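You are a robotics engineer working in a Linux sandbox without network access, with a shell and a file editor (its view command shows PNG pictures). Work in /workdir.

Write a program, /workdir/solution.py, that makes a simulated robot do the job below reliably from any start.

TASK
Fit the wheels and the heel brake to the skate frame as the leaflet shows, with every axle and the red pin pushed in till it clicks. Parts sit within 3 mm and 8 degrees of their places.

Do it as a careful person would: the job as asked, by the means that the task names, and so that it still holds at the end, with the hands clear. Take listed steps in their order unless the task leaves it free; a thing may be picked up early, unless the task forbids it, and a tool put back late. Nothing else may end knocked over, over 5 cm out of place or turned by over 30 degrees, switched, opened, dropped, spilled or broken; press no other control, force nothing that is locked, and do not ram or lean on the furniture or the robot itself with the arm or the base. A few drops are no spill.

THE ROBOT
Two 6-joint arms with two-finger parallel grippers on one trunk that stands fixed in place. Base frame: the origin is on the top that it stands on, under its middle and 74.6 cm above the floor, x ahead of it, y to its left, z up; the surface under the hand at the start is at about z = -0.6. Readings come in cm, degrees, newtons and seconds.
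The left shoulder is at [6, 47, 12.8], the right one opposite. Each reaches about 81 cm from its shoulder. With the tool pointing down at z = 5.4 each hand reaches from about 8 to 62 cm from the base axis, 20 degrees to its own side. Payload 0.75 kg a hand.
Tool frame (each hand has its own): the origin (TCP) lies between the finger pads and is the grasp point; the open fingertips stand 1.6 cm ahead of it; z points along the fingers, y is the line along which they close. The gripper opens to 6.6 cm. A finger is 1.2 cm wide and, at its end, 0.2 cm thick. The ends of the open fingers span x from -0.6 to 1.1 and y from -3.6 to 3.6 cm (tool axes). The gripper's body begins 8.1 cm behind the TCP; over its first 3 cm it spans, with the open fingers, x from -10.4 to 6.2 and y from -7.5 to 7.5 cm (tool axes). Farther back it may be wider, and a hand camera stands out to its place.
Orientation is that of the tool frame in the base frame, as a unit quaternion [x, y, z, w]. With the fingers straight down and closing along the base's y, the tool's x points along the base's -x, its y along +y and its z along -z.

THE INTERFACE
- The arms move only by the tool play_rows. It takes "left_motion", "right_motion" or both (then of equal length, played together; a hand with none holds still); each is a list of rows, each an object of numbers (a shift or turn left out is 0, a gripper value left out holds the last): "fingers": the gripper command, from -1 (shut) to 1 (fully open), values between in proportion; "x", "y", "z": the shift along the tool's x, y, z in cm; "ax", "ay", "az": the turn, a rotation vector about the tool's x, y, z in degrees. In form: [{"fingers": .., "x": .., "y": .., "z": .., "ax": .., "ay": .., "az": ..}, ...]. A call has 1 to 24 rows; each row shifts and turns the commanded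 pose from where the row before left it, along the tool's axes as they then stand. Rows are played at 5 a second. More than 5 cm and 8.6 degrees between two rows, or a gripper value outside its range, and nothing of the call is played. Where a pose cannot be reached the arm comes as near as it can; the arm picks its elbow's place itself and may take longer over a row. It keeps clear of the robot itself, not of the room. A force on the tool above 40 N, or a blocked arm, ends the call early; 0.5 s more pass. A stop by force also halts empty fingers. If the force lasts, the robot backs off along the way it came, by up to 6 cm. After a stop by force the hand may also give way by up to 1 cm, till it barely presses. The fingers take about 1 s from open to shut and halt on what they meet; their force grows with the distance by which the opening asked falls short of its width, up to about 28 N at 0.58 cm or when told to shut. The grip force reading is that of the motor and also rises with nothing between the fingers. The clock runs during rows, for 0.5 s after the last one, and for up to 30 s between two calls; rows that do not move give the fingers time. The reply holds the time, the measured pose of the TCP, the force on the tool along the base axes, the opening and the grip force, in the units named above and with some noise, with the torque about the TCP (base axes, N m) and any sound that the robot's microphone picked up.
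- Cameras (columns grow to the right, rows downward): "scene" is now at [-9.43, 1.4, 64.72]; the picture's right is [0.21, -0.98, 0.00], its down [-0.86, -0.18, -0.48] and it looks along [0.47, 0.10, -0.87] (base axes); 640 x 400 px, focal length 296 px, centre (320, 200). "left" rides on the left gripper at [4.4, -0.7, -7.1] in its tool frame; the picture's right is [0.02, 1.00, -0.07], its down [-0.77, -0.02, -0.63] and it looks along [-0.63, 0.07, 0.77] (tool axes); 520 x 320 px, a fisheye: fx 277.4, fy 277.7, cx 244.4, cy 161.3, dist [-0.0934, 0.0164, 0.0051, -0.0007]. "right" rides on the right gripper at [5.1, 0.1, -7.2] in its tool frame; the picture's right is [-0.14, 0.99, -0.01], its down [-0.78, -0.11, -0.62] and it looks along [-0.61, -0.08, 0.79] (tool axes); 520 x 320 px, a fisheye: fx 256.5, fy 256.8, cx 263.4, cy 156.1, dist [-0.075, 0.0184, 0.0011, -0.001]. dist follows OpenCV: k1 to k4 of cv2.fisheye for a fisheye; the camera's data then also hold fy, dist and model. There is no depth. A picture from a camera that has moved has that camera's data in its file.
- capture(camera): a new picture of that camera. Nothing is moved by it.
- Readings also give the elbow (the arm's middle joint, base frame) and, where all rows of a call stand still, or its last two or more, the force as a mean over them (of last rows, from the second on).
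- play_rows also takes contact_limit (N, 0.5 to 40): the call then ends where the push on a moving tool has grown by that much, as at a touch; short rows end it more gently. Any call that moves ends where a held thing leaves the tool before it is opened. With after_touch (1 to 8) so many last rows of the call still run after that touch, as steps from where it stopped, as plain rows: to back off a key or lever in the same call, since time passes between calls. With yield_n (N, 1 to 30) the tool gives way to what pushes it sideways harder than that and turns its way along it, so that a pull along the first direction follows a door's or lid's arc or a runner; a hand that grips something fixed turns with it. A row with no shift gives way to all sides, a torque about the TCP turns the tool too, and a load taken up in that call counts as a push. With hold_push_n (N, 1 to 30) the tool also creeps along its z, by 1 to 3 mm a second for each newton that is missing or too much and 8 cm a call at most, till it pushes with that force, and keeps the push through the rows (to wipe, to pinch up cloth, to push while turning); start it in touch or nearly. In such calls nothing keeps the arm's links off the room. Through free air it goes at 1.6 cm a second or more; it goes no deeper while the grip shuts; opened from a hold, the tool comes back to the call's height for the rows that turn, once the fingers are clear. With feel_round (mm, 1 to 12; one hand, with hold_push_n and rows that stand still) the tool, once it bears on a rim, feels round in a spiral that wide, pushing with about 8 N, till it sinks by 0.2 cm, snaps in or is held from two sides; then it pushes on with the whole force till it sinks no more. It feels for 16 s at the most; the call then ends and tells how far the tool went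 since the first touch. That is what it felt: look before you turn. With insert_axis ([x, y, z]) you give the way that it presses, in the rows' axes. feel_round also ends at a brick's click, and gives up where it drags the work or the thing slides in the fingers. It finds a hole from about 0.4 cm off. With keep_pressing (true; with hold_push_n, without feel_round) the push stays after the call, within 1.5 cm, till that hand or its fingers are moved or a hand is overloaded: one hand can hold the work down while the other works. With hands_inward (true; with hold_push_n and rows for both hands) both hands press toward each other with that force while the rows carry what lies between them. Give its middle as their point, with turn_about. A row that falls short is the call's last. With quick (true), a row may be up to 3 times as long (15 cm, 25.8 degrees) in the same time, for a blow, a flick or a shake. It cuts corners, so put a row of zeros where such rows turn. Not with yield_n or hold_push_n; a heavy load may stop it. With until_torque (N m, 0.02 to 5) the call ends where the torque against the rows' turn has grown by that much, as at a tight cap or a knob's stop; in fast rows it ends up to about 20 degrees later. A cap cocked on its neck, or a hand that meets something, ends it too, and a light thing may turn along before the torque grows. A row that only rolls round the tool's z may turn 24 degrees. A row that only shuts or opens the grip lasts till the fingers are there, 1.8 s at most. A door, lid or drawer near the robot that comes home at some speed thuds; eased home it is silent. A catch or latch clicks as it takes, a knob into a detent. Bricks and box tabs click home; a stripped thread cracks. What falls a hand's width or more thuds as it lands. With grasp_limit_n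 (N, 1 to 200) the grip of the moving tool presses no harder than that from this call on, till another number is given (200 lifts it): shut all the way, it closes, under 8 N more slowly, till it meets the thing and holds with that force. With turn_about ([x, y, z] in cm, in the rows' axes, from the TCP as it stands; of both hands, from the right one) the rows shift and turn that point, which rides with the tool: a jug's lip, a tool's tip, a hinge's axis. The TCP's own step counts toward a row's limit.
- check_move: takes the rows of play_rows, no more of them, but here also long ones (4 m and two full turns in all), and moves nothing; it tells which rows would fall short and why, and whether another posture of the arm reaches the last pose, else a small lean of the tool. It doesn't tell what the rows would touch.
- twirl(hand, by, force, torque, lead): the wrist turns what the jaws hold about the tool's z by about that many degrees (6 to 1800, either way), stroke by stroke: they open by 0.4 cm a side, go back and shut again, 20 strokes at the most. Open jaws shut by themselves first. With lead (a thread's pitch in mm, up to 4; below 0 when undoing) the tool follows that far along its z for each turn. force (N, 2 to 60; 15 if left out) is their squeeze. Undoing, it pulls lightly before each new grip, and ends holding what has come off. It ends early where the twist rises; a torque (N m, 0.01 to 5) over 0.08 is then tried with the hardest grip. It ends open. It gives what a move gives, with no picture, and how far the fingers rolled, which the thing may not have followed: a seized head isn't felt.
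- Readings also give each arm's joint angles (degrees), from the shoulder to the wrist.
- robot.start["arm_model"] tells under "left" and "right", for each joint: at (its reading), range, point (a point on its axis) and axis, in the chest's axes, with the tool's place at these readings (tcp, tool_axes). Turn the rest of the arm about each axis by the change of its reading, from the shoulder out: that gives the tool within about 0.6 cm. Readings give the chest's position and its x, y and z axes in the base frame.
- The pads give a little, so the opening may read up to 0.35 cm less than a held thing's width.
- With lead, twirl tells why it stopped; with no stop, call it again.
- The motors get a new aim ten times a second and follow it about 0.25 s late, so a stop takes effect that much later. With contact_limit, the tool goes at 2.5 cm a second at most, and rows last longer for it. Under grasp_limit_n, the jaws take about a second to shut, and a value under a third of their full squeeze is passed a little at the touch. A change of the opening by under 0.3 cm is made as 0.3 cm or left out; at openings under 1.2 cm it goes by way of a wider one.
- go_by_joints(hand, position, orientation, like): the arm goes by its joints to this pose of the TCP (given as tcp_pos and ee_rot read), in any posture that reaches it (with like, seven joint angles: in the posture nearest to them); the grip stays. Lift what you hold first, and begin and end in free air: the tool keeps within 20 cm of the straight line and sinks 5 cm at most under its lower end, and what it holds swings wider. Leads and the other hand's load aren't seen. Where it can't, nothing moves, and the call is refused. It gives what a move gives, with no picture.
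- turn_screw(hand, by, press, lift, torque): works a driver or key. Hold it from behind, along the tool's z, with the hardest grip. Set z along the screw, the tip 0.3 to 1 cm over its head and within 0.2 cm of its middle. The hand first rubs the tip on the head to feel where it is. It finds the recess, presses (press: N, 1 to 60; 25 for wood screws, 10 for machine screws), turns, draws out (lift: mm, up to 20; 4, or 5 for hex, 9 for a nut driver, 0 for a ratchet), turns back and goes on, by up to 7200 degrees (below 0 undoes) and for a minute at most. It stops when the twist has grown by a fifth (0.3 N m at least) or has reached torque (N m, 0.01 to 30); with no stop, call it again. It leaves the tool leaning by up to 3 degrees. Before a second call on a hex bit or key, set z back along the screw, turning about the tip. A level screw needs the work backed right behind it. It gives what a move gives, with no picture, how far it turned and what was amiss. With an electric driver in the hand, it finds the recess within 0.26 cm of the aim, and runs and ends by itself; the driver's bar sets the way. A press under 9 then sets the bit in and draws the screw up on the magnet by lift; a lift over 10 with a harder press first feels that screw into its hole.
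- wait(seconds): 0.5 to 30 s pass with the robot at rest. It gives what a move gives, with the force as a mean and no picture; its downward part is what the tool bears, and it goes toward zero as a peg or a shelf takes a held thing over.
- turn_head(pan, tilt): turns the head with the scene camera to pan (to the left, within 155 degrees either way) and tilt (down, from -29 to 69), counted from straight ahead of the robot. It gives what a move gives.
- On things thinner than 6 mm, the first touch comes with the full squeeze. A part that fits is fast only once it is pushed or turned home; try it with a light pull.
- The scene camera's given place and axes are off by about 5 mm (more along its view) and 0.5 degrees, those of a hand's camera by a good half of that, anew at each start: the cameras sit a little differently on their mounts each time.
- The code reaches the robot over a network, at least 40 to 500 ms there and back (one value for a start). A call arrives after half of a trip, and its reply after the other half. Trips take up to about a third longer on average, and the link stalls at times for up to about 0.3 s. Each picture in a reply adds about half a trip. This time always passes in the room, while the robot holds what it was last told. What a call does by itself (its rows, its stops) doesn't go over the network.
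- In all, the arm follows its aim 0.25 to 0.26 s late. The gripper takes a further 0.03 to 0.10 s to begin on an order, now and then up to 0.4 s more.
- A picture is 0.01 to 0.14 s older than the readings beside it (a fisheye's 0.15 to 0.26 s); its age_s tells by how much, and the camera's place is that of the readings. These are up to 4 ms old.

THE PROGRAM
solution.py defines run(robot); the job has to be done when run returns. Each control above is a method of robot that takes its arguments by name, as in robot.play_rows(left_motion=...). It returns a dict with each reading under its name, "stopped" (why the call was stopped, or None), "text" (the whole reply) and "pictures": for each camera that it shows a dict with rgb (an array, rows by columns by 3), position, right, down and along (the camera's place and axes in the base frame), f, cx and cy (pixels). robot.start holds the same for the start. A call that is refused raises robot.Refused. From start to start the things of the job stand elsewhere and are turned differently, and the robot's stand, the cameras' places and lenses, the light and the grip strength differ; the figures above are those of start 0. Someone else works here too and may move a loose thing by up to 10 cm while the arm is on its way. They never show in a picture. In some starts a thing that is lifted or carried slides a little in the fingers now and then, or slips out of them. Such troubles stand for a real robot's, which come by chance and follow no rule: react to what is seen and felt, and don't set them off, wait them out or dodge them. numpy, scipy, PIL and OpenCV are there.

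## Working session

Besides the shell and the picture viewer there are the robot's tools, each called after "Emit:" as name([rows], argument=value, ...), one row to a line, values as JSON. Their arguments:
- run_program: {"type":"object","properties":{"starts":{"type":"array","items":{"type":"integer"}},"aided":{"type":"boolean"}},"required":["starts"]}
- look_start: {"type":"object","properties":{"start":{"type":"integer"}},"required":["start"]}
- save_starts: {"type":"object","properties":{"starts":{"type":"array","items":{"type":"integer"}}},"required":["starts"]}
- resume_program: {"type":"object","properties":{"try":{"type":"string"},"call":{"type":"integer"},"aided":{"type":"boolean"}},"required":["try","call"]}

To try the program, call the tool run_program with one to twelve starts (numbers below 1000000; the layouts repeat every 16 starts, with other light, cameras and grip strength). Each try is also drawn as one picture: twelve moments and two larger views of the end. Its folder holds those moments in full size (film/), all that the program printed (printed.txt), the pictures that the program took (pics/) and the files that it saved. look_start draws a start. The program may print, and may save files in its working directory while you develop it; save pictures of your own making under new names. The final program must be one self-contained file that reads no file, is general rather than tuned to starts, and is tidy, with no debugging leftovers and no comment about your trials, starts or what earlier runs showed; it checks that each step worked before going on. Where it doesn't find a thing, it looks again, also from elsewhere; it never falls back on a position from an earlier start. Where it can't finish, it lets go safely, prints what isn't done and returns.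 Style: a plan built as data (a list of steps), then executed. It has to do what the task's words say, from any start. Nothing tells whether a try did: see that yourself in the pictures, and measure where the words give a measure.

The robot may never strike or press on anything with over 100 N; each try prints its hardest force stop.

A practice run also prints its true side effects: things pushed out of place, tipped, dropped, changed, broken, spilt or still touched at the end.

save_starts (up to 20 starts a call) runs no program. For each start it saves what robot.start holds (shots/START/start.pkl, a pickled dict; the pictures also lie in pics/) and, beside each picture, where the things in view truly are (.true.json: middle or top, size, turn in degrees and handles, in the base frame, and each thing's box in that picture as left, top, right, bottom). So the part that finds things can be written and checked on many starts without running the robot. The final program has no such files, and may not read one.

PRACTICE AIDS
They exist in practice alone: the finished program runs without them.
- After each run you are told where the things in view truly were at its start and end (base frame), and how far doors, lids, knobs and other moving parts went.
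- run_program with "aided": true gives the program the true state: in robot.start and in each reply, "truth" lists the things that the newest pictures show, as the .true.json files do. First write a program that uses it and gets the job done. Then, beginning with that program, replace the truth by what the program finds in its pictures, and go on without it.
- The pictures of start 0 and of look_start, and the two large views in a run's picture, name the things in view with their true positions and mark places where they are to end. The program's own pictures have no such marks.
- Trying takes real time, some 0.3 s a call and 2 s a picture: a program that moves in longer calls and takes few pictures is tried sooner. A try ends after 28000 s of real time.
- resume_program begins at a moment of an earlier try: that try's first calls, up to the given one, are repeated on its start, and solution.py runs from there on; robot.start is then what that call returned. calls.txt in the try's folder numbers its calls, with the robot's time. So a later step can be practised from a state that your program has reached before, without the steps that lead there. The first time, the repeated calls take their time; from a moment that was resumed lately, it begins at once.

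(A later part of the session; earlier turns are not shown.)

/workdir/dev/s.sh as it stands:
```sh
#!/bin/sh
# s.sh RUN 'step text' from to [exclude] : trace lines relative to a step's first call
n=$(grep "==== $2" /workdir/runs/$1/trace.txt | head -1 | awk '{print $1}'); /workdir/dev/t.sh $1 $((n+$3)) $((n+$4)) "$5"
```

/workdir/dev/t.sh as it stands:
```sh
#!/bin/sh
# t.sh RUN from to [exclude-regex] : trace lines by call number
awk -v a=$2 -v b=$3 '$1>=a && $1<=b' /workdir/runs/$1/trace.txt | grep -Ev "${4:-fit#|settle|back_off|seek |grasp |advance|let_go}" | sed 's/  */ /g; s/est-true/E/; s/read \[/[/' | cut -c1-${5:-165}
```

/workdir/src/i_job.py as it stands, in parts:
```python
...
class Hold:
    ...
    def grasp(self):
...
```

View /workdir/runs/039_start115/film.png

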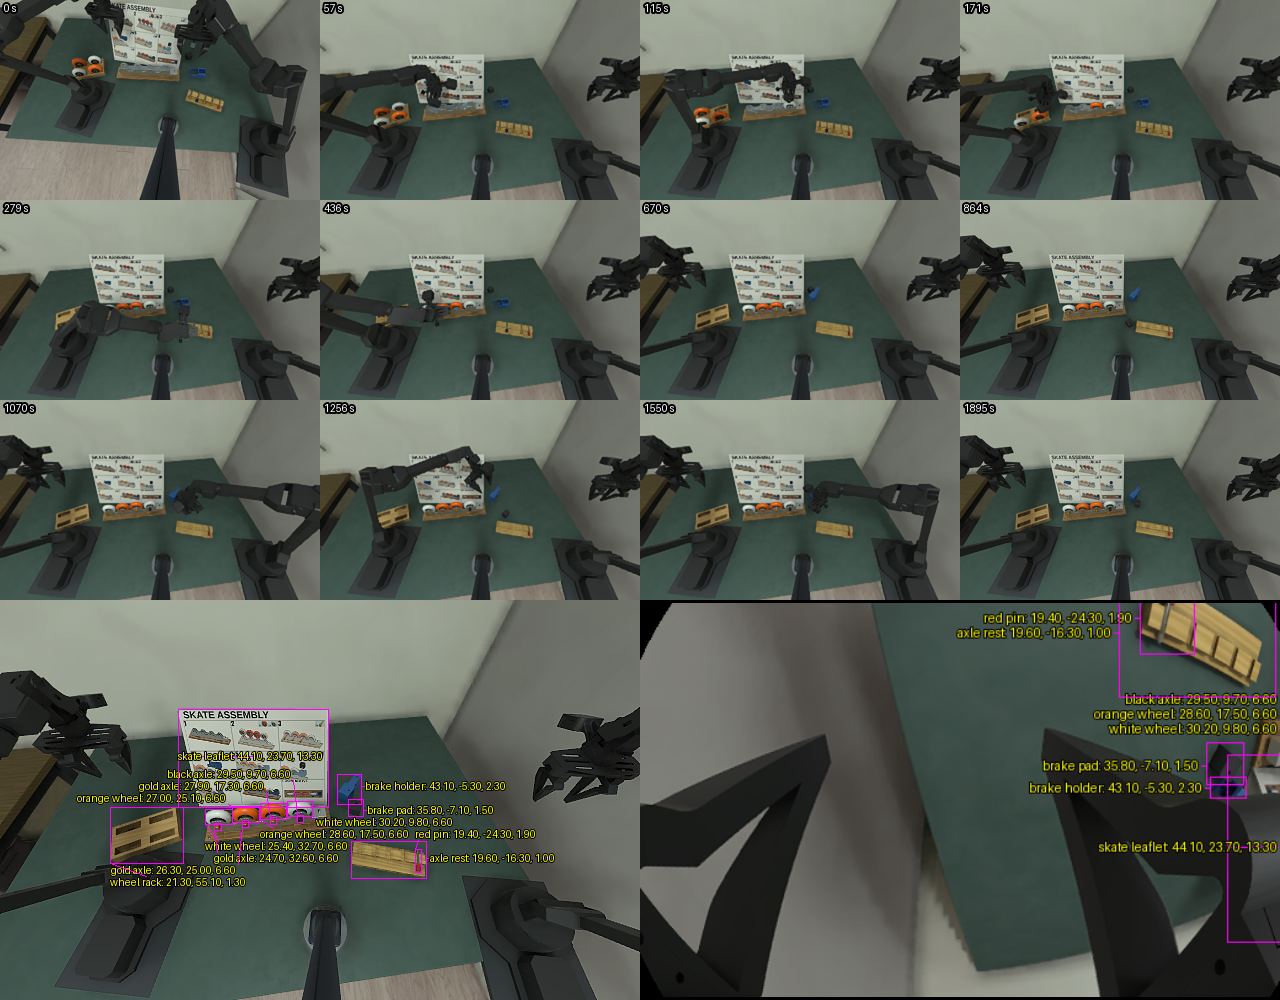

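```bash
cd /workdir && dev/s.sh 039_start111 'brake pad into' 0 112 'fit#\|agreed\|settle' | cut -c1-150
```

```text
 418 fit#331 update share 0.83 seen 517 mix 0.7 
 418 fit#332 refit share 0.76 seen 29 mix 0.7 col 0.73
 418 fit#333 refit share 0.81 seen 42 mix 1.6 col 0.72
 418 fit#334 refit share 0.71 seen 37 mix 2.2 col 0.73
 418 fit#335 refit share 0.54 seen 28 mix 2.3 col 0.55
 418 fit#336 refit share 0.44 seen 23 mix 2.8 col 0.55
 418 fit#337 refit share 0.30 seen 16 mix 3.1 col 0.61
 418 fit#338 refit share 0.19 seen 10 mix 1.2 col 0.41
 418 fit#339 refit share 0.17 seen 9 mix 1.9 col 0.39
 418 fit#340 refit share 0.12 seen 8 mix 2.2 col 0.29
 418 inspect: at -0.17 0.07 0.08 0.01 1.37 0.00 
 418 carry_out ======== brake pad into the holder t=748 cpu=77
 418 seek []
 420 travel: left q [ 13 -18 103 -2 96 2] at [25.8 51.1 24.8]
 421 travel: right q [34 15 96 1 79 1] at [ 33.2 -28.7 11.8]
 422 sightings: #341 brake pad 1.87 1.81 1.45 1.44 at 35.23 -29.34 -0.51 up -0.00 0.00 1.00 
 423 travel: right q [ 21 -14 110 10 71 -27] at [ 30. -34.4 20.1]
 424 sightings: #342 brake pad 1.99 1.69 1.45 1.45 at 35.37 -29.35 -0.48 up -0.00 -0.00 1.00 
 424 agreed: 1.93 True 
 424 agreed: 1.72 True 
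 424 agreed: 1.40 True 
 424 agreed: 1.42 True 
 424 agreed: 1.42 True 
 424 agreed: 1.93 True 
 424 agreed: 1.91 True 
 424 agreed: 1.40 True 
 424 agreed: 1.42 True 
 424 agreed: 1.42 True 
 424 seek: brake pad at 35.35 -29.36 1.43 up -0.01 0.00 1.00 
 424 choose: cost 3 right [ 35.4 -29.4 -0.5] tilt pick 0 place 0 width 3.6 to [30.1 -5.4 5.4] up [0. 0. 1.]
 424 grasp []
 426 travel: right q [ 31 11 104 0 65 -5] at [ 34.3 -30.1 10.4]
 427 fit#343 refit share 0.81 seen 92 mix 0.6 col 1.00
 427 locate: brake pad 35.28 -29.34 -0.57 
 429 settle: miss -0.02 0.17 -0.01 0.19 0.03 -0.23
 430 fit#344 refit share 0.85 seen 118 mix 0.2 col 0.96
 430 locate: brake pad 35.26 -29.33 -0.58 
 431 settle: miss -0.10 -0.03 0.04 0.13 -0.06 -0.06
 432 fit#345 refit share 0.81 seen 125 mix 0.2 col 0.95
 432 locate: brake pad 35.25 -29.35 -0.58 
 435 settle: miss 0.03 -0.01 -0.04 0.10 -0.21 0.16
 436 set_gap: 0.00 -> 3.33 (33 N)
 437 slide: miss -0.06 -0.09 -0.18 force 0 [0.72, -0.05, -4.4]
 438 fit#346 <genexpr> share 0.66 seen 90 mix 1.5 
 438 fit#347 <genexpr> share 0.67 seen 90 mix 1.0 
 438 check: at 9.52 -22.70 -2.14 -0.17 -0.01 46.10 | hand -0.01 0.04 0.02 -0.19 0.13 0.23 gap 3.33 
 439 travel: right q [60 37 60 -1 84 71] at [30.7 -5.6 14. ]
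 440 fit#348 update share 0.75 seen 404 mix 1.2 
 440 fit#349 refit share 0.75 seen 209 mix 2.1 col 0.91
 440 fit#350 <genexpr> share 0.52 seen 73 mix 0.7 
 440 fit#351 <genexpr> share 0.56 seen 77 mix 1.1 
 440 check: at 0.24 -0.00 4.07 -0.58 -0.52 -0.37 | hand -0.01 0.05 0.03 -0.15 0.51 0.21 gap 3.33 
 441 settle: miss 0.07 -0.04 -0.19 -0.11 -0.24 -0.19
 442 fit#352 update share 0.75 seen 395 mix 1.1 
 442 fit#353 refit share 0.79 seen 207 mix 0.9 col 0.88
 442 fit#354 <genexpr> share 0.61 seen 86 mix 0.5 
 442 fit#355 <genexpr> share 0.63 seen 85 mix 0.5 
 442 check: at 0.05 -0.01 2.41 0.08 -0.08 -0.35 | hand -0.03 0.06 0.04 -0.31 0.72 0.22 gap 3.33 
 442 enter []
 444 settle: miss -0.03 -0.07 -0.04 -0.09 0.03 -0.23
 445 slide: miss -0.09 0.04 0.37 force 0 [0.9, 0.66, 2.55]
 446 fit#356 update share 0.75 seen 388 mix 0.5 
 446 fit#357 refit share 0.75 seen 170 mix 0.4 col 0.68
 446 fit#358 <genexpr> share 0.51 seen 58 mix 0.2 
 446 fit#359 <genexpr> share 0.52 seen 61 mix 1.6 
 446 check: at -0.08 0.06 1.85 0.42 -0.29 -0.05 | hand -0.03 0.06 0.05 -0.36 0.71 0.18 gap 3.33 
 446 advance [1.5]
 447 slide: miss -0.09 -0.05 0.11 force 0 [-3.83, -5.17, -1.0]
 448 fit#360 update share 0.76 seen 395 mix 0.6 
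 448 fit#361 refit share 0.77 seen 174 mix 1.1 col 0.73
 448 fit#362 <genexpr> share 0.52 seen 59 mix 0.5 
 448 fit#363 <genexpr> share 0.56 seen 65 mix 1.8 
 448 check: at -0.08 -0.02 1.64 0.09 0.09 -0.29 | hand -0.03 0.07 0.04 -0.44 0.96 0.29 gap 3.33 
 448 advance [0.15]
 449 slide: miss 0.05 0.10 0.42 force 0 [-0.78, 0.62, 2.53]
 450 fit#364 update share 0.77 seen 385 mix 0.5 
 450 fit#365 refit share 0.77 seen 199 mix 1.7 col 0.74
 450 fit#366 <genexpr> share 0.51 seen 47 mix 0.4 
 450 fit#367 <genexpr> share 0.45 seen 45 mix 1.1 
 450 check: at -0.00 0.14 0.59 0.20 -0.34 -0.41 | hand -0.01 0.08 0.02 -0.40 1.04 0.35 gap 3.33 
 451 slide: miss -0.05 0.01 -0.05 force 2 [-0.48, 0.09, 1.61]
 452 fit#368 update share 0.74 seen 364 mix 0.7 
 452 fit#369 refit share 0.79 seen 182 mix 1.1 col 0.73
 452 fit#370 <genexpr> share 0.49 seen 44 mix 0.2 
 452 fit#371 <genexpr> share 0.53 seen 42 mix 1.1 
 452 check: at -0.04 0.02 0.16 0.14 -0.11 -0.13 | hand -0.01 0.08 0.02 -0.44 1.11 0.39 gap 3.33 
 452 let_go []
 454 slide: miss -0.07 -0.00 -0.16 force 0 [0.87, 0.53, -3.65]
 456 fit#372 update share 0.75 seen 390 mix 0.8 
 456 fit#373 refit share 0.67 seen 63 mix 0.3 col 0.90
 456 inspect: at 0.02 -0.03 -0.04 -0.09 -0.24 0.06 
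 456 carry_out ======== red pin through the holder and the pad t=814 cpu=89
 456 choose: cost 8 right [ 11.1 -25.1 1.2] tilt pick 12 place 12 width 1.3 to [28. -5.1 6.6] up [0. 0. 1.]
 456 grasp []
 458 travel: right q [ 97 -17 134 -15 58 76] at [ 8. -26.9 8.9]
 459 fit#374 refit share 0.85 seen 488 mix 0.6 col 0.97
 459 fit#375 refit share 0.81 seen 67 mix 0.4 col 0.79
 459 locate: red pin 11.15 -25.07 1.32 
 460 settle: miss 0.16 -0.03 -0.06 0.08 -0.44 -0.01
 461 fit#376 refit share 0.85 seen 528 mix 0.3 col 0.96
 461 fit#377 refit share 0.79 seen 75 mix 0.7 col 0.83
 461 locate: red pin 11.13 -25.08 1.27 
 463 settle: miss 0.03 0.06 0.05 0.34 -0.28 0.08
 464 fit#378 refit share 0.84 seen 482 mix 0.5 col 0.94
 464 fit#379 refit share 0.81 seen 77 mix 0.4 col 0.86
 464 locate: red pin 11.15 -25.09 1.27 
 467 settle: miss 0.02 0.01 -0.03 -0.20 0.23 -0.39
 468 set_gap: 0.00 -> 1.26 (33 N)
 469 slide: miss -0.09 -0.17 -0.16 force 0 [-0.39, 0.85, -4.27]
 470 fit#380 <genexpr> share 0.88 seen 76 mix 0.5 
 470 fit#381 <genexpr> share 0.88 seen 76 mix 0.2 
 470 check: at -13.24 -22.69 -1.42 -0.12 0.47 37.57 | hand -0.01 0.00 -0.04 -0.04 -0.50 -0.22 gap 1.26 
 471 travel: right q [ 77 34 77 -12 69 90] at [19.8 -3.8 7.9]
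 472 fit#382 update share 0.84 seen 241 mix 0.5 
 472 fit#383 refit share 0.87 seen 84 mix 1.1 col 0.78
 472 fit#384 <genexpr> share 0.82 seen 73 mix 0.6 
 472 fit#385 <genexpr> share 0.85 seen 69 mix 0.2 
 472 check: at -7.23 -0.06 0.01 -0.45 0.30 0.89 | hand -0.02 0.00 -0.05 -0.09 -0.89 -0.43 gap 1.26 
 473 settle: miss -0.03 0.10 -0.04 -0.11 0.02 0.09
 474 fit#386 update share 0.88 seen 291 mix 0.6 
 474 fit#387 refit share 0.90 seen 66 mix 0.5 col 0.70
 474 fit#388 <genexpr> share 0.73 seen 63 mix 0.5 
 474 fit#389 <genexpr> share 0.76 seen 64 mix 0.4 
 474 check: at -5.33 0.05 -0.03 -0.16 -0.10 -0.20 | hand -0.02 -0.00 -0.04 -0.03 -1.05 -0.13 gap 1.26 
 474 enter []
 475 settle: miss -0.01 0.03 -0.06 -0.16 -0.15 -0.08
 476 slide: miss -0.04 -0.05 -0.01 force 0 [-3.0, -6.1, -0.2]
 477 fit#390 update share 0.85 seen 321 mix 0.4 
 477 fit#391 refit share 0.83 seen 55 mix 0.1 col 0.64
 477 fit#392 <genexpr> share 0.76 seen 60 mix 0.3 
 477 fit#393 <genexpr> share 0.80 seen 61 mix 0.4 
 477 check: at -4.21 -0.08 -0.01 -0.17 0.14 -0.20 | hand -0.02 -0.00 -0.04 -0.00 -1.12 0.03 gap 1.26 
 477 advance [4.14]
 477 advance [3.2399999999999998]
 478 slide: miss -0.05 0.02 0.09 force 0 [-3.27, -6.92, -1.02]
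 479 fit#394 update share 0.87 seen 354 mix 0.4 
 479 fit#395 refit share 0.66 seen 34 mix 0.4 col 0.50
 479 fit#396 <genexpr> share 0.83 seen 59 mix 0.5 
 479 fit#397 <genexpr> share 0.87 seen 58 mix 0.3 
 479 check: at -3.32 0.00 0.07 -0.39 0.13 -0.44 | hand -0.02 -0.01 -0.04 0.06 -1.19 0.34 gap 1.26 
 479 advance [2.54]
 480 slide: miss -0.44 -0.03 0.03 force 0 [-2.14, 1.41, 1.56]
 481 fit#398 update share 0.86 seen 372 mix 0.5 
 481 fit#399 refit share 0.65 seen 34 mix 0.6 col 0.39
 481 fit#400 <genexpr> share 0.81 seen 52 mix 0.2 
 481 fit#401 <genexpr> share 0.85 seen 54 mix 0.3 
 481 check: at -2.99 -0.01 0.07 -0.41 0.60 0.39 | hand -0.03 -0.00 -0.04 0.09 -1.15 0.49 gap 1.26 
 482 slide: miss -0.34 -0.05 0.00 force 2 [-3.13, -1.22, -0.03]
 483 fit#402 update share 0.88 seen 376 mix 0.4 
 483 fit#403 refit share 0.76 seen 41 mix 0.3 col 0.45
 483 fit#404 <genexpr> share 0.84 seen 54 mix 0.5 
 483 fit#405 <genexpr> share 0.84 seen 53 mix 0.2 
 483 check: at -2.92 -0.04 -0.01 -0.28 0.44 0.02 | hand -0.02 0.00 -0.03 0.15 -1.27 0.77 gap 1.26 
 484 slide: miss -0.29 -0.07 -0.02 force 3 [-5.88, -2.07, 0.25]
 485 fit#406 update share 0.87 seen 369 mix 0.8 
 485 fit#407 refit share 0.73 seen 36 mix 0.8 col 0.45
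 485 fit#408 <genexpr> share 0.84 seen 53 mix 0.1 
 485 fit#409 <genexpr> share 0.87 seen 56 mix 0.1 
 485 check: at -2.87 -0.06 -0.03 -0.26 0.48 0.05 | hand -0.03 -0.00 -0.03 0.15 -1.23 0.78 gap 1.26 
 485 feel_round [0.12]
 488 slide: miss -0.28 -0.04 -0.11 force 2 [-4.54, -4.41, -2.43]
 489 fit#410 update share 0.86 seen 370 mix 0.5 
 489 fit#411 refit share 0.75 seen 39 mix 0.8 col 0.55
 489 fit#412 <genexpr> share 0.87 seen 55 mix 0.3 
 489 fit#413 <genexpr> share 0.89 seen 57 mix 0.2 
 489 check: at -2.87 -0.05 -0.12 -0.55 0.56 -0.08 | hand -0.03 0.00 -0.03 0.18 -1.40 0.88 gap 1.26 
 489 feel_round [0.22]
 492 slide: miss -0.28 -0.04 -0.13 force 2 [-3.12, 0.68, -1.17]
 493 fit#414 update share 0.88 seen 379 mix 0.6 
 493 fit#415 refit share 0.77 seen 39 mix 0.4 col 0.54
 493 fit#416 <genexpr> share 0.90 seen 59 mix 0.1 
 493 fit#417 <genexpr> share 0.90 seen 57 mix 0.1 
 493 check: at -2.86 -0.07 -0.14 -0.59 0.73 0.10 | hand -0.03 0.00 -0.03 0.18 -1.46 0.88 gap 1.26 
 493 feel_round [0.32]
 496 slide: miss -0.22 -0.07 -0.12 force 3 [-5.24, -0.87, -0.62]
 497 fit#418 update share 0.86 seen 361 mix 0.7 
 497 fit#419 refit share 0.80 seen 40 mix 0.6 col 0.49
 497 fit#420 <genexpr> share 0.86 seen 56 mix 0.1 
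 497 fit#421 <genexpr> share 0.86 seen 53 mix 0.1 
 497 check: at -2.82 -0.05 -0.14 -0.56 0.60 -0.05 | hand -0.03 0.01 -0.03 0.17 -1.55 0.84 gap 1.26 
 497 TROUBLE the red pin doesn't go in
 497 back_off []
 498 slide: miss 0.07 -0.11 -0.59 force 0 [3.13, 7.81, -1.21]
 499 travel: right q [ 76 34 77 -11 69 89] at [20.4 -3.9 7.5]
 500 fit#422 update share 0.86 seen 237 mix 0.5 
 500 fit#423 refit share 0.72 seen 62 mix 2.4 col 0.78
 500 fit#424 <genexpr> share 0.76 seen 66 mix 1.1 
 500 fit#425 <genexpr> share 0.83 seen 72 mix 0.5 
 500 check: at -6.72 -0.11 -0.45 -1.04 0.31 0.83 | hand -0.03 0.01 -0.04 0.04 -1.70 0.13 gap 1.26 
 502 settle: miss 0.01 -0.07 -0.10 -0.28 0.14 -0.38
 503 fit#426 update share 0.84 seen 280 mix 0.3 
 503 fit#427 refit share 0.80 seen 59 mix 1.3 col 0.75
 503 fit#428 <genexpr> share 0.77 seen 67 mix 0.9 
 503 fit#429 <genexpr> share 0.82 seen 74 mix 0.4 
 503 check: at -5.21 -0.10 -0.03 -0.41 -0.08 -0.83 | hand -0.03 0.00 -0.04 0.14 -1.92 0.68 gap 1.26 
 503 enter []
 504 settle: miss 0.02 -0.04 0.05 -0.14 -0.10 -0.31
 505 slide: miss -0.61 0.09 0.19 force 0 [-4.49, -6.44, -0.57]
 506 fit#430 update share 0.88 seen 323 mix 0.4 
 506 fit#431 refit share 0.69 seen 45 mix 1.4 col 0.45
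 506 fit#432 <genexpr> share 0.79 seen 67 mix 0.3 
 506 fit#433 <genexpr> share 0.82 seen 68 mix 0.2 
 506 check: at -4.81 0.12 0.12 0.08 0.13 0.27 | hand -0.02 0.01 -0.05 0.15 -2.14 0.72 gap 1.26 
 507 settle: miss 0.02 0.05 -0.03 0.14 0.27 0.14
 508 slide: miss -0.65 0.11 0.14 force 0 [-4.32, -3.47, 0.61]
 509 fit#434 update share 0.85 seen 307 mix 0.2 
 509 fit#435 refit share 0.73 seen 49 mix 0.2 col 0.45
 509 fit#436 <genexpr> share 0.81 seen 68 mix 0.5 
 509 fit#437 <genexpr> share 0.84 seen 70 mix 0.3 
 509 check: at -4.83 0.09 0.07 0.03 0.19 1.10 | hand -0.01 0.01 -0.06 0.09 -2.26 0.40 gap 1.26 
 509 advance [4.14]
 510 slide: miss -0.62 0.02 0.18 force 0 [-4.32, -6.65, -0.63]
 511 fit#438 update share 0.88 seen 318 mix 0.3 
 511 fit#439 refit share 0.59 seen 42 mix 1.7 col 0.50
 511 fit#440 <genexpr> share 0.81 seen 68 mix 0.4 
 511 fit#441 <genexpr> share 0.81 seen 68 mix 0.2 
 511 check: at -4.83 0.06 0.13 -0.07 -0.04 0.20 | hand -0.01 0.01 -0.07 0.14 -2.42 0.65 gap 1.26 
 512 slide: miss -0.67 0.00 0.09 force 2 [-6.12, -3.89, 0.79]
 513 fit#442 update share 0.85 seen 304 mix 0.4 
 513 fit#443 refit share 0.67 seen 46 mix 0.3 col 0.50
 513 fit#444 <genexpr> share 0.79 seen 67 mix 0.2 
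 513 fit#445 <genexpr> share 0.78 seen 67 mix 0.3 
 513 check: at -4.85 0.06 0.13 -0.23 0.31 0.78 | hand -0.01 0.01 -0.07 0.14 -2.50 0.65 gap 1.26 
 514 slide: miss -0.65 0.06 0.14 force 3 [-6.5, -2.12, 1.73]
 515 fit#446 update share 0.87 seen 315 mix 0.7 
 515 fit#447 refit share 0.70 seen 49 mix 0.7 col 0.50
 515 fit#448 <genexpr> share 0.81 seen 69 mix 0.2 
 515 fit#449 <genexpr> share 0.82 seen 68 mix 0.3 
 515 check: at -4.82 0.10 0.12 0.01 0.30 0.19 | hand -0.01 0.01 -0.08 0.14 -2.50 0.59 gap 1.26 
 515 feel_round [0.12]
 518 slide: miss -0.70 0.15 0.16 force 2 [-3.65, 3.59, 2.6]
 519 fit#450 update share 0.86 seen 316 mix 0.2 
 519 fit#451 refit share 0.80 seen 49 mix 1.0 col 0.55
 519 fit#452 <genexpr> share 0.83 seen 70 mix 0.3 
 519 fit#453 <genexpr> share 0.86 seen 79 mix 0.4 
 519 check: at -4.83 0.21 0.22 0.28 0.10 1.12 | hand 0.00 0.01 -0.08 0.11 -2.64 0.43 gap 1.26 
 519 feel_round [0.22]
 522 slide: miss -0.67 0.16 0.16 force 2 [-3.68, 3.81, 2.31]
 523 fit#454 update share 0.87 seen 312 mix 0.6 
 523 fit#455 refit share 0.72 seen 48 mix 0.6 col 0.55
 523 fit#456 <genexpr> share 0.82 seen 69 mix 0.3 
 523 fit#457 <genexpr> share 0.86 seen 74 mix 0.3 
 523 check: at -4.83 0.21 0.15 0.24 -0.03 0.95 | hand 0.01 0.01 -0.09 0.09 -2.83 0.35 gap 1.26 
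 523 feel_round [0.32]
 526 slide: miss -0.65 0.15 0.20 force 3 [-6.12, -0.14, 1.9]
 527 fit#458 update share 0.85 seen 308 mix 0.2 
 527 fit#459 refit share 0.76 seen 49 mix 0.4 col 0.55
 527 fit#460 <genexpr> share 0.84 seen 71 mix 0.4 
 527 fit#461 <genexpr> share 0.88 seen 75 mix 0.3 
 527 check: at -4.83 0.20 0.18 0.23 0.16 0.89 | hand 0.02 0.01 -0.10 0.08 -3.10 0.33 gap 1.26 
 527 TROUBLE the red pin doesn't go in
 527 back_off []
 528 slide: miss 0.05 0.03 0.10 force 0 [2.58, 6.98, -1.79]
 528 put_back []
 528 set_down []
 529 travel: right q [ 88 -11 134 -14 50 69] at [ 10.2 -25.4 6.8]
 530 fit#462 <genexpr> share 0.76 seen 68 mix 0.4 
 530 fit#463 <genexpr> share 0.84 seen 79 mix 0.5 
 530 check: at -13.27 -22.30 -1.17 2.06 -3.65 36.95 | hand -0.01 0.00 -0.12 0.06 -3.20 0.26 gap 1.26 
```

```bash
cd /workdir
dev/s.sh 039_start209 'white wheel into place 4' 0 50 'fit#|agreed|settle' | cut -c1-170
```

```text
 21 calibrate: left 0.84 -0.33 0.44 -0.79 0.07 -0.57 -0.13 0.11 0.03 -0.14 0.22 0.11 frame 36.08 8.26 -0.73
 21 carry_out ======== white wheel into place 4 t=64 cpu=11
 21 seek []
 22 travel: left q [-15 -11 111 -1 80 19] at [28.7 40.4 17.6]
 23 sightings: #22 wheel rack 1.94 1.93 1.36 1.14 at 34.29 37.27 -0.80 up 0.01 0.02 1.00 
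 24 travel: left q [-15 -11 111 -1 80 19] at [28.7 40.8 17.5]
 25 sightings: #23 wheel rack 1.95 1.93 1.13 1.02 at 34.27 37.26 -0.77 up 0.01 0.01 1.00 
 25 seek: wheel rack at 34.20 37.29 0.63 up -0.01 -0.02 1.00 
 25 choose: cost 3 left [33.7 43. 3.6] tilt pick 1 place 20 width 2.4 to [34.2 -3.3 5.9] up [ 0. -0. 1.]
 25 grasp []
 27 travel: left q [-11 -3 112 1 70 -69] at [32.7 41.9 13.5]
 28 locate: white wheel 33.72 43.05 3.38 
 31 locate: white wheel 33.68 43.09 3.38 
 33 locate: white wheel 33.68 43.09 3.36 
 34 set_gap: 0.00 -> 2.38 (24 N)
 34 draw_out []
 35 slide: miss -0.21 -0.06 -0.35 force 0 [0.28, -0.68, -5.2]
 36 check: at -7.82 45.63 1.37 6.92 26.24 154.93 | hand 0.06 0.01 0.02 -0.17 -0.03 0.26 gap 2.38 
 37 !! stopped in row 12 (left hand): the held thing left the tool; the commanded pose is now the measured one
 37 TROUBLE stopped in row 12 (left hand): the held thing left the tool; the commanded pose is now the measured one
 37 back_off []
 38 !! heard: thud, thud
 39 slide: miss 0.03 0.32 -0.11 force 0 [0.24, -0.25, -3.2]
 39 seek []
 40 travel: left q [-25 18 88 1 83 -33] at [37.9 32.5 13.7]
 42 sightings: #32 white wheel 1.34 1.08 1.01 0.95 at 55.34 28.32 3.00 up 0.24 -0.85 -0.46 
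 43 travel: left q [ 4 20 77 -30 75 93] at [50.1 40.7 20.9]
 44 sightings: #33 white wheel []
 45 travel: left q [ 13 -18 103 0 96 1] at [25.7 51.3 24.9]
 47 sightings: #35 white wheel []
 49 sightings: #37 white wheel 1.00 at 33.77 -3.12 5.37 up 0.14 -0.02 0.99 
 50 travel: right q [58 37 57 -1 88 0] at [31.6 -6.7 15.7]
 51 sightings: #38 white wheel 1.38 1.34 1.29 1.26 at 35.54 8.72 6.27 up 0.07 -0.01 1.00 
 52 travel: right q [ 3 -18 101 0 96 1] at [ 26.4 -46. 25.4]
 53 travel: left q [-76 14 74 24 83 -69] at [24. 10. 25.5]
 54 sightings: #39 white wheel 0.94 at 36.87 17.75 6.15 up 0.45 0.01 0.89 
 55 travel: left q [ 12 -18 102 -1 96 1] at [25.9 51.2 25.1]
 57 sightings: #41 white wheel 1.39 1.27 1.10 1.07 at 37.30 13.44 2.86 up -0.01 -0.00 1.00 
 58 travel: left q [-47 36 61 1 93 -1] at [36.3 14.7 14.2]
 59 sightings: #42 white wheel 1.38 1.27 1.27 1.13 at 35.48 6.85 5.43 up 0.11 0.02 0.99 
 60 travel: left q [-76 17 73 24 82 -68] at [24. 8.4 24.2]
 61 sightings: #43 white wheel 1.05 at 36.62 4.16 2.86 up 0.00 -0.00 1.00 
 62 travel: left q [-44 18 80 0 81 0] at [34.2 19.9 17.8]
 63 sightings: #44 white wheel 1.31 1.02 0.95 at 37.63 19.08 6.33 up 0.41 0.00 0.91 
 64 travel: left q [-70 -17 110 29 66 -67] at [23.8 23.7 23.7]
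 65 sightings: #45 white wheel []
 66 travel: left q [-55 37 58 0 84 0] at [34. 7.5 14. ]
 67 sightings: #46 white wheel 1.28 1.25 1.14 1.01 at 35.33 4.70 5.85 up 0.22 -0.00 0.98 
 68 travel: left q [-76 20 67 23 83 -67] at [24. 6.4 24.6]
 69 sightings: #47 white wheel 1.04 at 36.75 17.17 6.44 up 0.52 -0.02 0.85 
 70 travel: left q [-48 41 55 0 84 0] at [39.5 10. 12.7]
 71 sightings: #48 white wheel 1.42 1.39 1.26 1.21 at 35.56 8.01 5.20 up -0.08 0.03 1.00 
```

View /workdir/runs/039_start209/film.png

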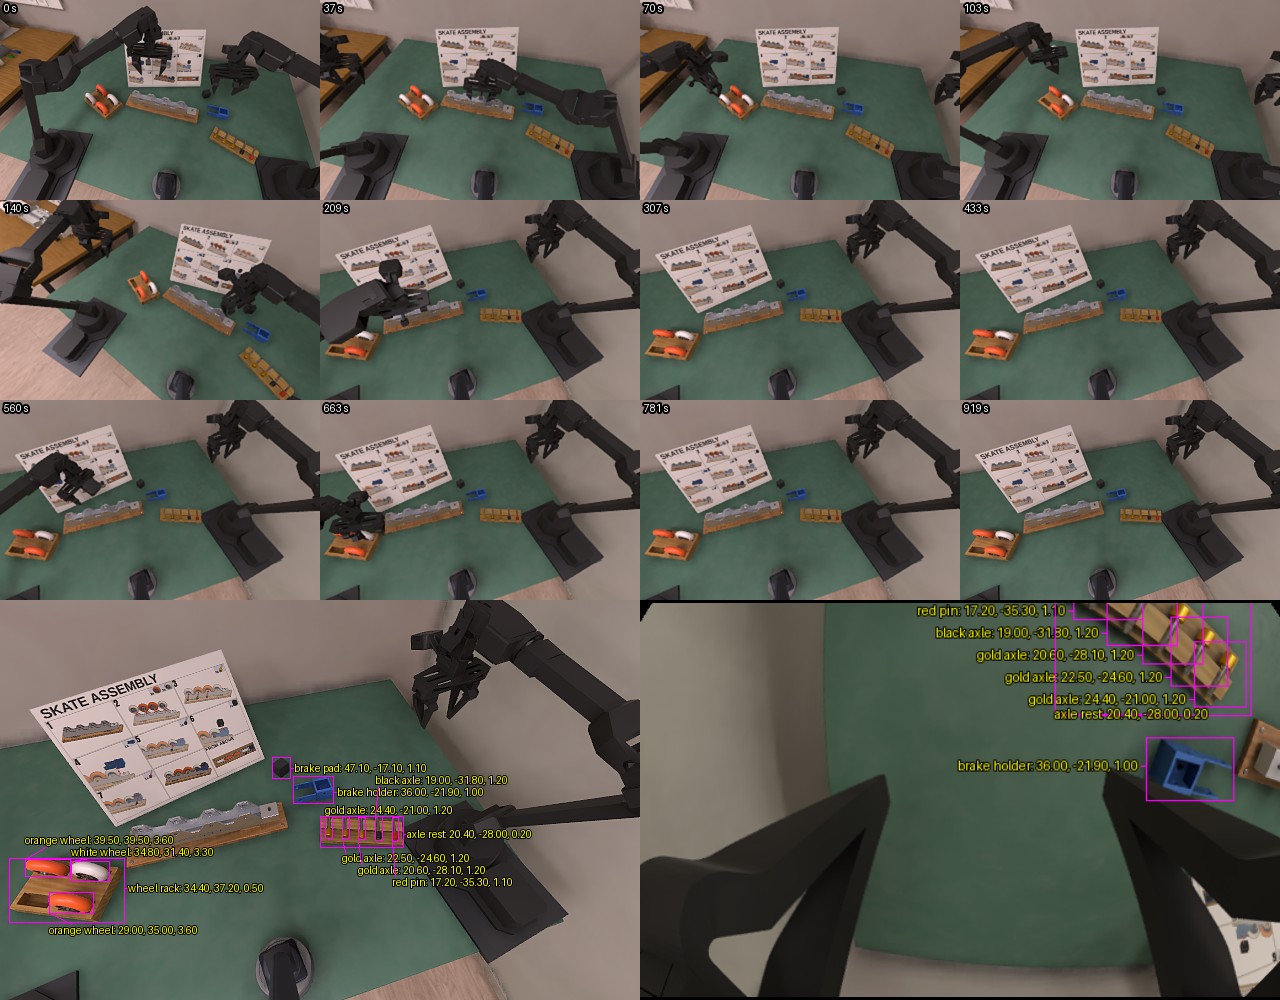

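```bash
cd /workdir && dev/s.sh 039_start109 'brake pad into' 14 82 'fit#|agreed|settle|locate' | cut -c1-150
```

```text
 487 set_gap: 0.00 -> 3.36 (28 N)
 488 slide: miss -0.22 -0.16 -0.32 force 0 [-0.32, -0.51, -4.32]
 489 check: at 12.42 -18.21 -2.69 0.94 1.09 170.84 | hand -0.07 0.02 0.15 -0.03 0.00 -0.34 gap 3.36 
 491 travel: right q [52 37 60 0 83 57] at [36.1 -9.1 13.6]
 492 check: at -0.09 0.06 4.04 -0.21 0.13 -0.08 | hand -0.05 0.03 0.14 0.01 0.52 -0.39 gap 3.36 
 494 check: at -0.16 -0.08 2.60 -0.22 1.39 0.04 | hand -0.02 0.05 0.07 -0.04 1.79 -0.42 gap 3.36 
 494 enter []
 498 slide: miss 0.06 -0.00 0.32 force 0 [-0.46, 1.33, 4.56]
 499 check: at -0.01 0.02 1.80 0.36 -0.53 -0.14 | hand -0.04 0.06 0.07 -0.17 1.76 -0.48 gap 3.36 
 499 advance [1.5]
 500 slide: miss -0.09 -0.06 0.02 force 0 [-6.83, -7.0, -1.87]
 501 check: at -0.11 -0.02 1.52 -0.24 0.10 -0.28 | hand -0.02 0.08 0.07 -0.37 1.84 -0.47 gap 3.36 
 501 advance [0.15]
 502 slide: miss -0.06 0.01 0.13 force 0 [0.2, 0.98, 2.13]
 503 check: at -0.10 -0.02 0.27 -0.21 0.21 -0.18 | hand -0.02 0.08 0.07 -0.37 1.84 -0.47 gap 3.36 
 503 let_go []
 505 slide: miss -0.05 -0.14 -0.09 force 0 [0.25, 0.06, -3.85]
 507 inspect: at -0.32 -0.03 -0.06 0.25 -2.22 0.09 
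 507 back_off []
 509 slide: miss -0.14 -0.13 -0.02 force 0 [-0.07, 0.2, -3.96]
 509 choose: cost 3 right [35.7 -9.2 4.9] tilt pick 2 place 0 width 3.6 to [36. -9.2 5. ] up [-0. 0. 1.]
 509 grasp []
 511 travel: right q [54 33 62 -2 83 58] at [34.3 -9.3 15.8]
 521 set_gap: 0.00 -> 3.36 (29 N)
 522 slide: miss 0.01 -0.09 -0.32 force 0 [0.23, -0.04, -4.19]
 523 check: at -0.11 -0.17 3.62 -0.43 0.85 -0.12 | hand -0.04 0.03 0.07 0.10 0.06 -0.06 gap 3.36 
 523 travel: right q [51 38 60 1 83 55] at [36.3 -9.4 13.1]
 524 check: at -0.04 -0.15 3.61 -0.49 0.97 0.01 | hand -0.05 0.04 0.09 0.13 0.12 -0.08 gap 3.36 
 527 check: at -0.14 -0.03 2.50 -0.08 1.43 0.18 | hand 0.00 0.07 0.02 -0.03 1.51 0.02 gap 3.36 
 527 enter []
 529 slide: miss 0.26 -0.05 0.56 force 0 [2.56, 2.75, 12.14]
 530 check: at 0.35 -0.04 2.02 0.41 -1.58 -0.09 | hand -0.05 0.05 0.06 -0.03 0.47 -0.03 gap 3.36 
 533 slide: miss 0.03 0.02 0.24 force 0 [1.61, 0.74, 2.54]
 534 check: at -0.13 0.07 1.73 0.38 0.15 -0.19 | hand -0.05 0.05 0.06 -0.03 0.47 -0.03 gap 3.36 
 534 advance [1.5]
 534 advance [0.15]
 535 slide: miss 0.04 0.08 0.21 force 0 [0.56, 0.84, 2.26]
 536 check: at -0.01 0.07 0.35 0.52 -0.05 0.04 | hand -0.05 0.05 0.06 -0.03 0.47 -0.03 gap 3.36 
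 536 let_go []
 538 slide: miss -0.19 -0.02 -0.10 force 0 [-0.17, 0.33, -3.64]
 540 inspect: at -0.27 -0.02 -0.07 0.10 -1.89 0.23 
 540 carry_out ======== red pin through the holder and the pad t=955 cpu=91
 540 choose: cost 8 right [ 27. -26.2 0.9] tilt pick 12 place 12 width 1.3 to [33.7 -9. 6.2] up [-0. 0. 1.]
 540 grasp []
 542 travel: right q [ 53 -7 127 -8 49 38] at [ 23.5 -27.4 8.6]
 552 set_gap: 0.00 -> 1.25 (29 N)
 553 slide: miss -0.13 -0.12 0.06 force 0 [-0.66, 0.35, -4.7]
 554 check: at -5.25 -17.92 -1.18 0.19 -0.03 24.60 | hand 0.02 -0.00 0.02 -0.07 -0.36 -0.30 gap 1.25 
```

```bash
cd /workdir && cat dev/advs.py | head -30; python dev/advs.py '03[789]*' | cut -c1-200 | tail -40
```

```text
# advs.py GLOB... : attempts per advance
import sys,glob,re,collections,numpy as np
S=collections.defaultdict(list); bad=[]
for g in sys.argv[1:]:
  for d in sorted(glob.glob('/workdir/runs/'+g)):
    try: L=open(d+'/trace.txt').read().split('\n')
    except Exception: continue
    cur=None
    for l in L:
        if m:=re.search(r'======== (\w+ \w+)',l): part=m[1].replace('white ','').replace('orange ','')
        if m:=re.search(r'advance \[(\S+)\]',l): cur=[]; S[part,round(float(m[1]),2)].append(cur); cur_name=d.split('/')[-1]+' '+l.split()[0]; bad.append((cur_name,part,cur)); continue
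        if re.search(r'push|let_go|TROUBLE|travel',l): cur=None
        if cur is not None and (m:=re.search(r'check: at (\S+) (\S+) (\S+)',l)): cur.append([float(x) for x in m.groups()])
for k,v in S.items(): print(k,np.bincount([len(c) for c in v])[1:])
for n,p,c in bad:
    if len(c)>=int(__import__('os').environ.get('N',5)): print(n,p,' | '.join('%.2f %.2f %.2f'%tuple(x) for x in c))
('wheel', 1.2) [9 5 1]
('wheel', 0.0) [66 24  4  2]
('gold axle', 3.42) [14 11  7  3  3  1]
('gold axle', 2.52) [47 21]
('brake holder', 1.7) [1]
('brake holder', 0.6) [18  4  1  1]
('brake holder', 0.0) [22  2]
('black axle', 4.14) [1]
('black axle', 3.24) [12  9  2  1]
('brake pad', 1.5) [5 1 1]
('brake pad', 0.15) [27  5]
('red pin', 4.14) [2 7 0 0 1 2]
('red pin', 3.24) [26  4  0  1  1]
('gold axle', 1.82) [23  6  0  2]
('black axle', 2.54) [9]
('red pin', 2.54) [0 0 6 1 2 9]
037_start12 228 gold axle -3.93 -0.00 0.10 | -3.92 0.13 0.11 | -3.93 0.12 -0.02 | -3.91 0.13 0.10 | -3.93 0.40 0.21 | -3.93 0.31 -0.02
037_start3 249 gold axle -3.91 0.13 0.67 | -3.90 0.27 0.88 | -3.90 0.22 0.60 | -3.78 0.10 0.12 | -3.26 0.02 -0.02
037_start3 346 gold axle -3.97 0.30 0.11 | -3.96 0.31 0.09 | -3.95 0.35 0.12 | -3.75 0.17 0.03 | -3.21 0.10 0.05
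038_start106 468 red pin -4.72 -0.06 -0.26 | -4.73 -0.11 -0.25 | -4.71 -0.13 -0.27 | -4.66 0.04 0.04 | -3.83 -0.19 0.20
039_start108 605 red pin -3.02 -0.08 -0.17 | -2.98 -0.09 -0.19 | -2.86 -0.08 -0.18 | -2.81 -0.14 -0.16 | -2.78 -0.12 -0.19
039_start109 568 red pin -2.98 -0.03 0.02 | -2.89 0.03 -0.02 | -2.86 0.04 -0.01 | -2.83 0.03 -0.07 | -2.83 -0.03 -0.16 | -2.80 -0.02 -0.18
039_start109 597 red pin -2.92 -0.09 -0.12 | -2.88 -0.08 -0.10 | -2.83 -0.07 -0.13 | -2.81 -0.10 -0.22 | -2.81 -0.04 -0.28 | -2.77 -0.14 -0.18
039_start111 479 red pin -2.99 -0.01 0.07 | -2.92 -0.04 -0.01 | -2.87 -0.06 -0.03 | -2.87 -0.05 -0.12 | -2.86 -0.07 -0.14 | -2.82 -0.05 -0.14
039_start111 509 red pin -4.83 0.06 0.13 | -4.85 0.06 0.13 | -4.82 0.10 0.12 | -4.83 0.21 0.22 | -4.83 0.21 0.15 | -4.83 0.20 0.18
039_start111 558 red pin -2.98 0.03 -0.01 | -2.89 0.01 -0.07 | -2.84 -0.07 -0.09 | -2.83 -0.09 -0.20 | -2.84 -0.11 -0.15 | -2.83 -0.08 -0.18
039_start111 598 red pin -4.82 0.12 0.05 | -4.83 0.11 0.05 | -4.82 0.08 0.04 | -4.82 0.04 0.02 | -4.80 0.01 0.02 | -3.70 -0.22 0.10
039_start111 616 red pin -3.75 -0.06 0.06 | -3.73 -0.10 0.06 | -3.66 -0.08 -0.03 | -3.61 0.04 0.13 | -3.41 0.04 0.06
039_start111 630 red pin -3.38 0.10 0.03 | -3.24 0.05 -0.14 | -3.23 0.04 -0.12 | -3.11 0.03 0.04 | -2.47 -0.12 0.12
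039_start111 696 red pin -3.01 -0.06 0.05 | -2.96 -0.08 0.04 | -2.88 -0.09 -0.00 | -2.87 -0.08 -0.14 | -2.83 -0.12 -0.18 | -2.84 -0.15 -0.10
039_start111 724 red pin -3.02 -0.02 0.04 | -2.92 -0.04 0.04 | -2.88 -0.08 0.04 | -2.87 -0.05 -0.06 | -2.89 -0.11 -0.13 | -2.87 -0.09 -0.17
039_start111 798 red pin -3.04 -0.05 0.13 | -2.97 -0.08 0.12 | -2.92 -0.08 0.13 | -2.92 -0.02 -0.09 | -2.92 -0.04 -0.07 | -2.88 -0.05 -0.05
039_start111 831 red pin -3.05 -0.04 0.07 | -2.96 -0.05 0.07 | -2.88 -0.00 0.01 | -2.89 -0.06 -0.09 | -2.91 -0.05 -0.13 | -2.88 -0.04 -0.17
039_start111 904 red pin -3.04 -0.13 -0.04 | -2.95 -0.10 -0.07 | -2.89 -0.11 -0.11 | -2.87 -0.11 -0.20 | -2.85 -0.19 -0.26 | -2.83 -0.16 -0.25
039_start204 181 gold axle -3.89 0.21 0.18 | -3.90 0.29 0.31 | -3.89 0.30 0.30 | -3.89 0.39 0.39 | -3.32 -0.06 -0.02
```

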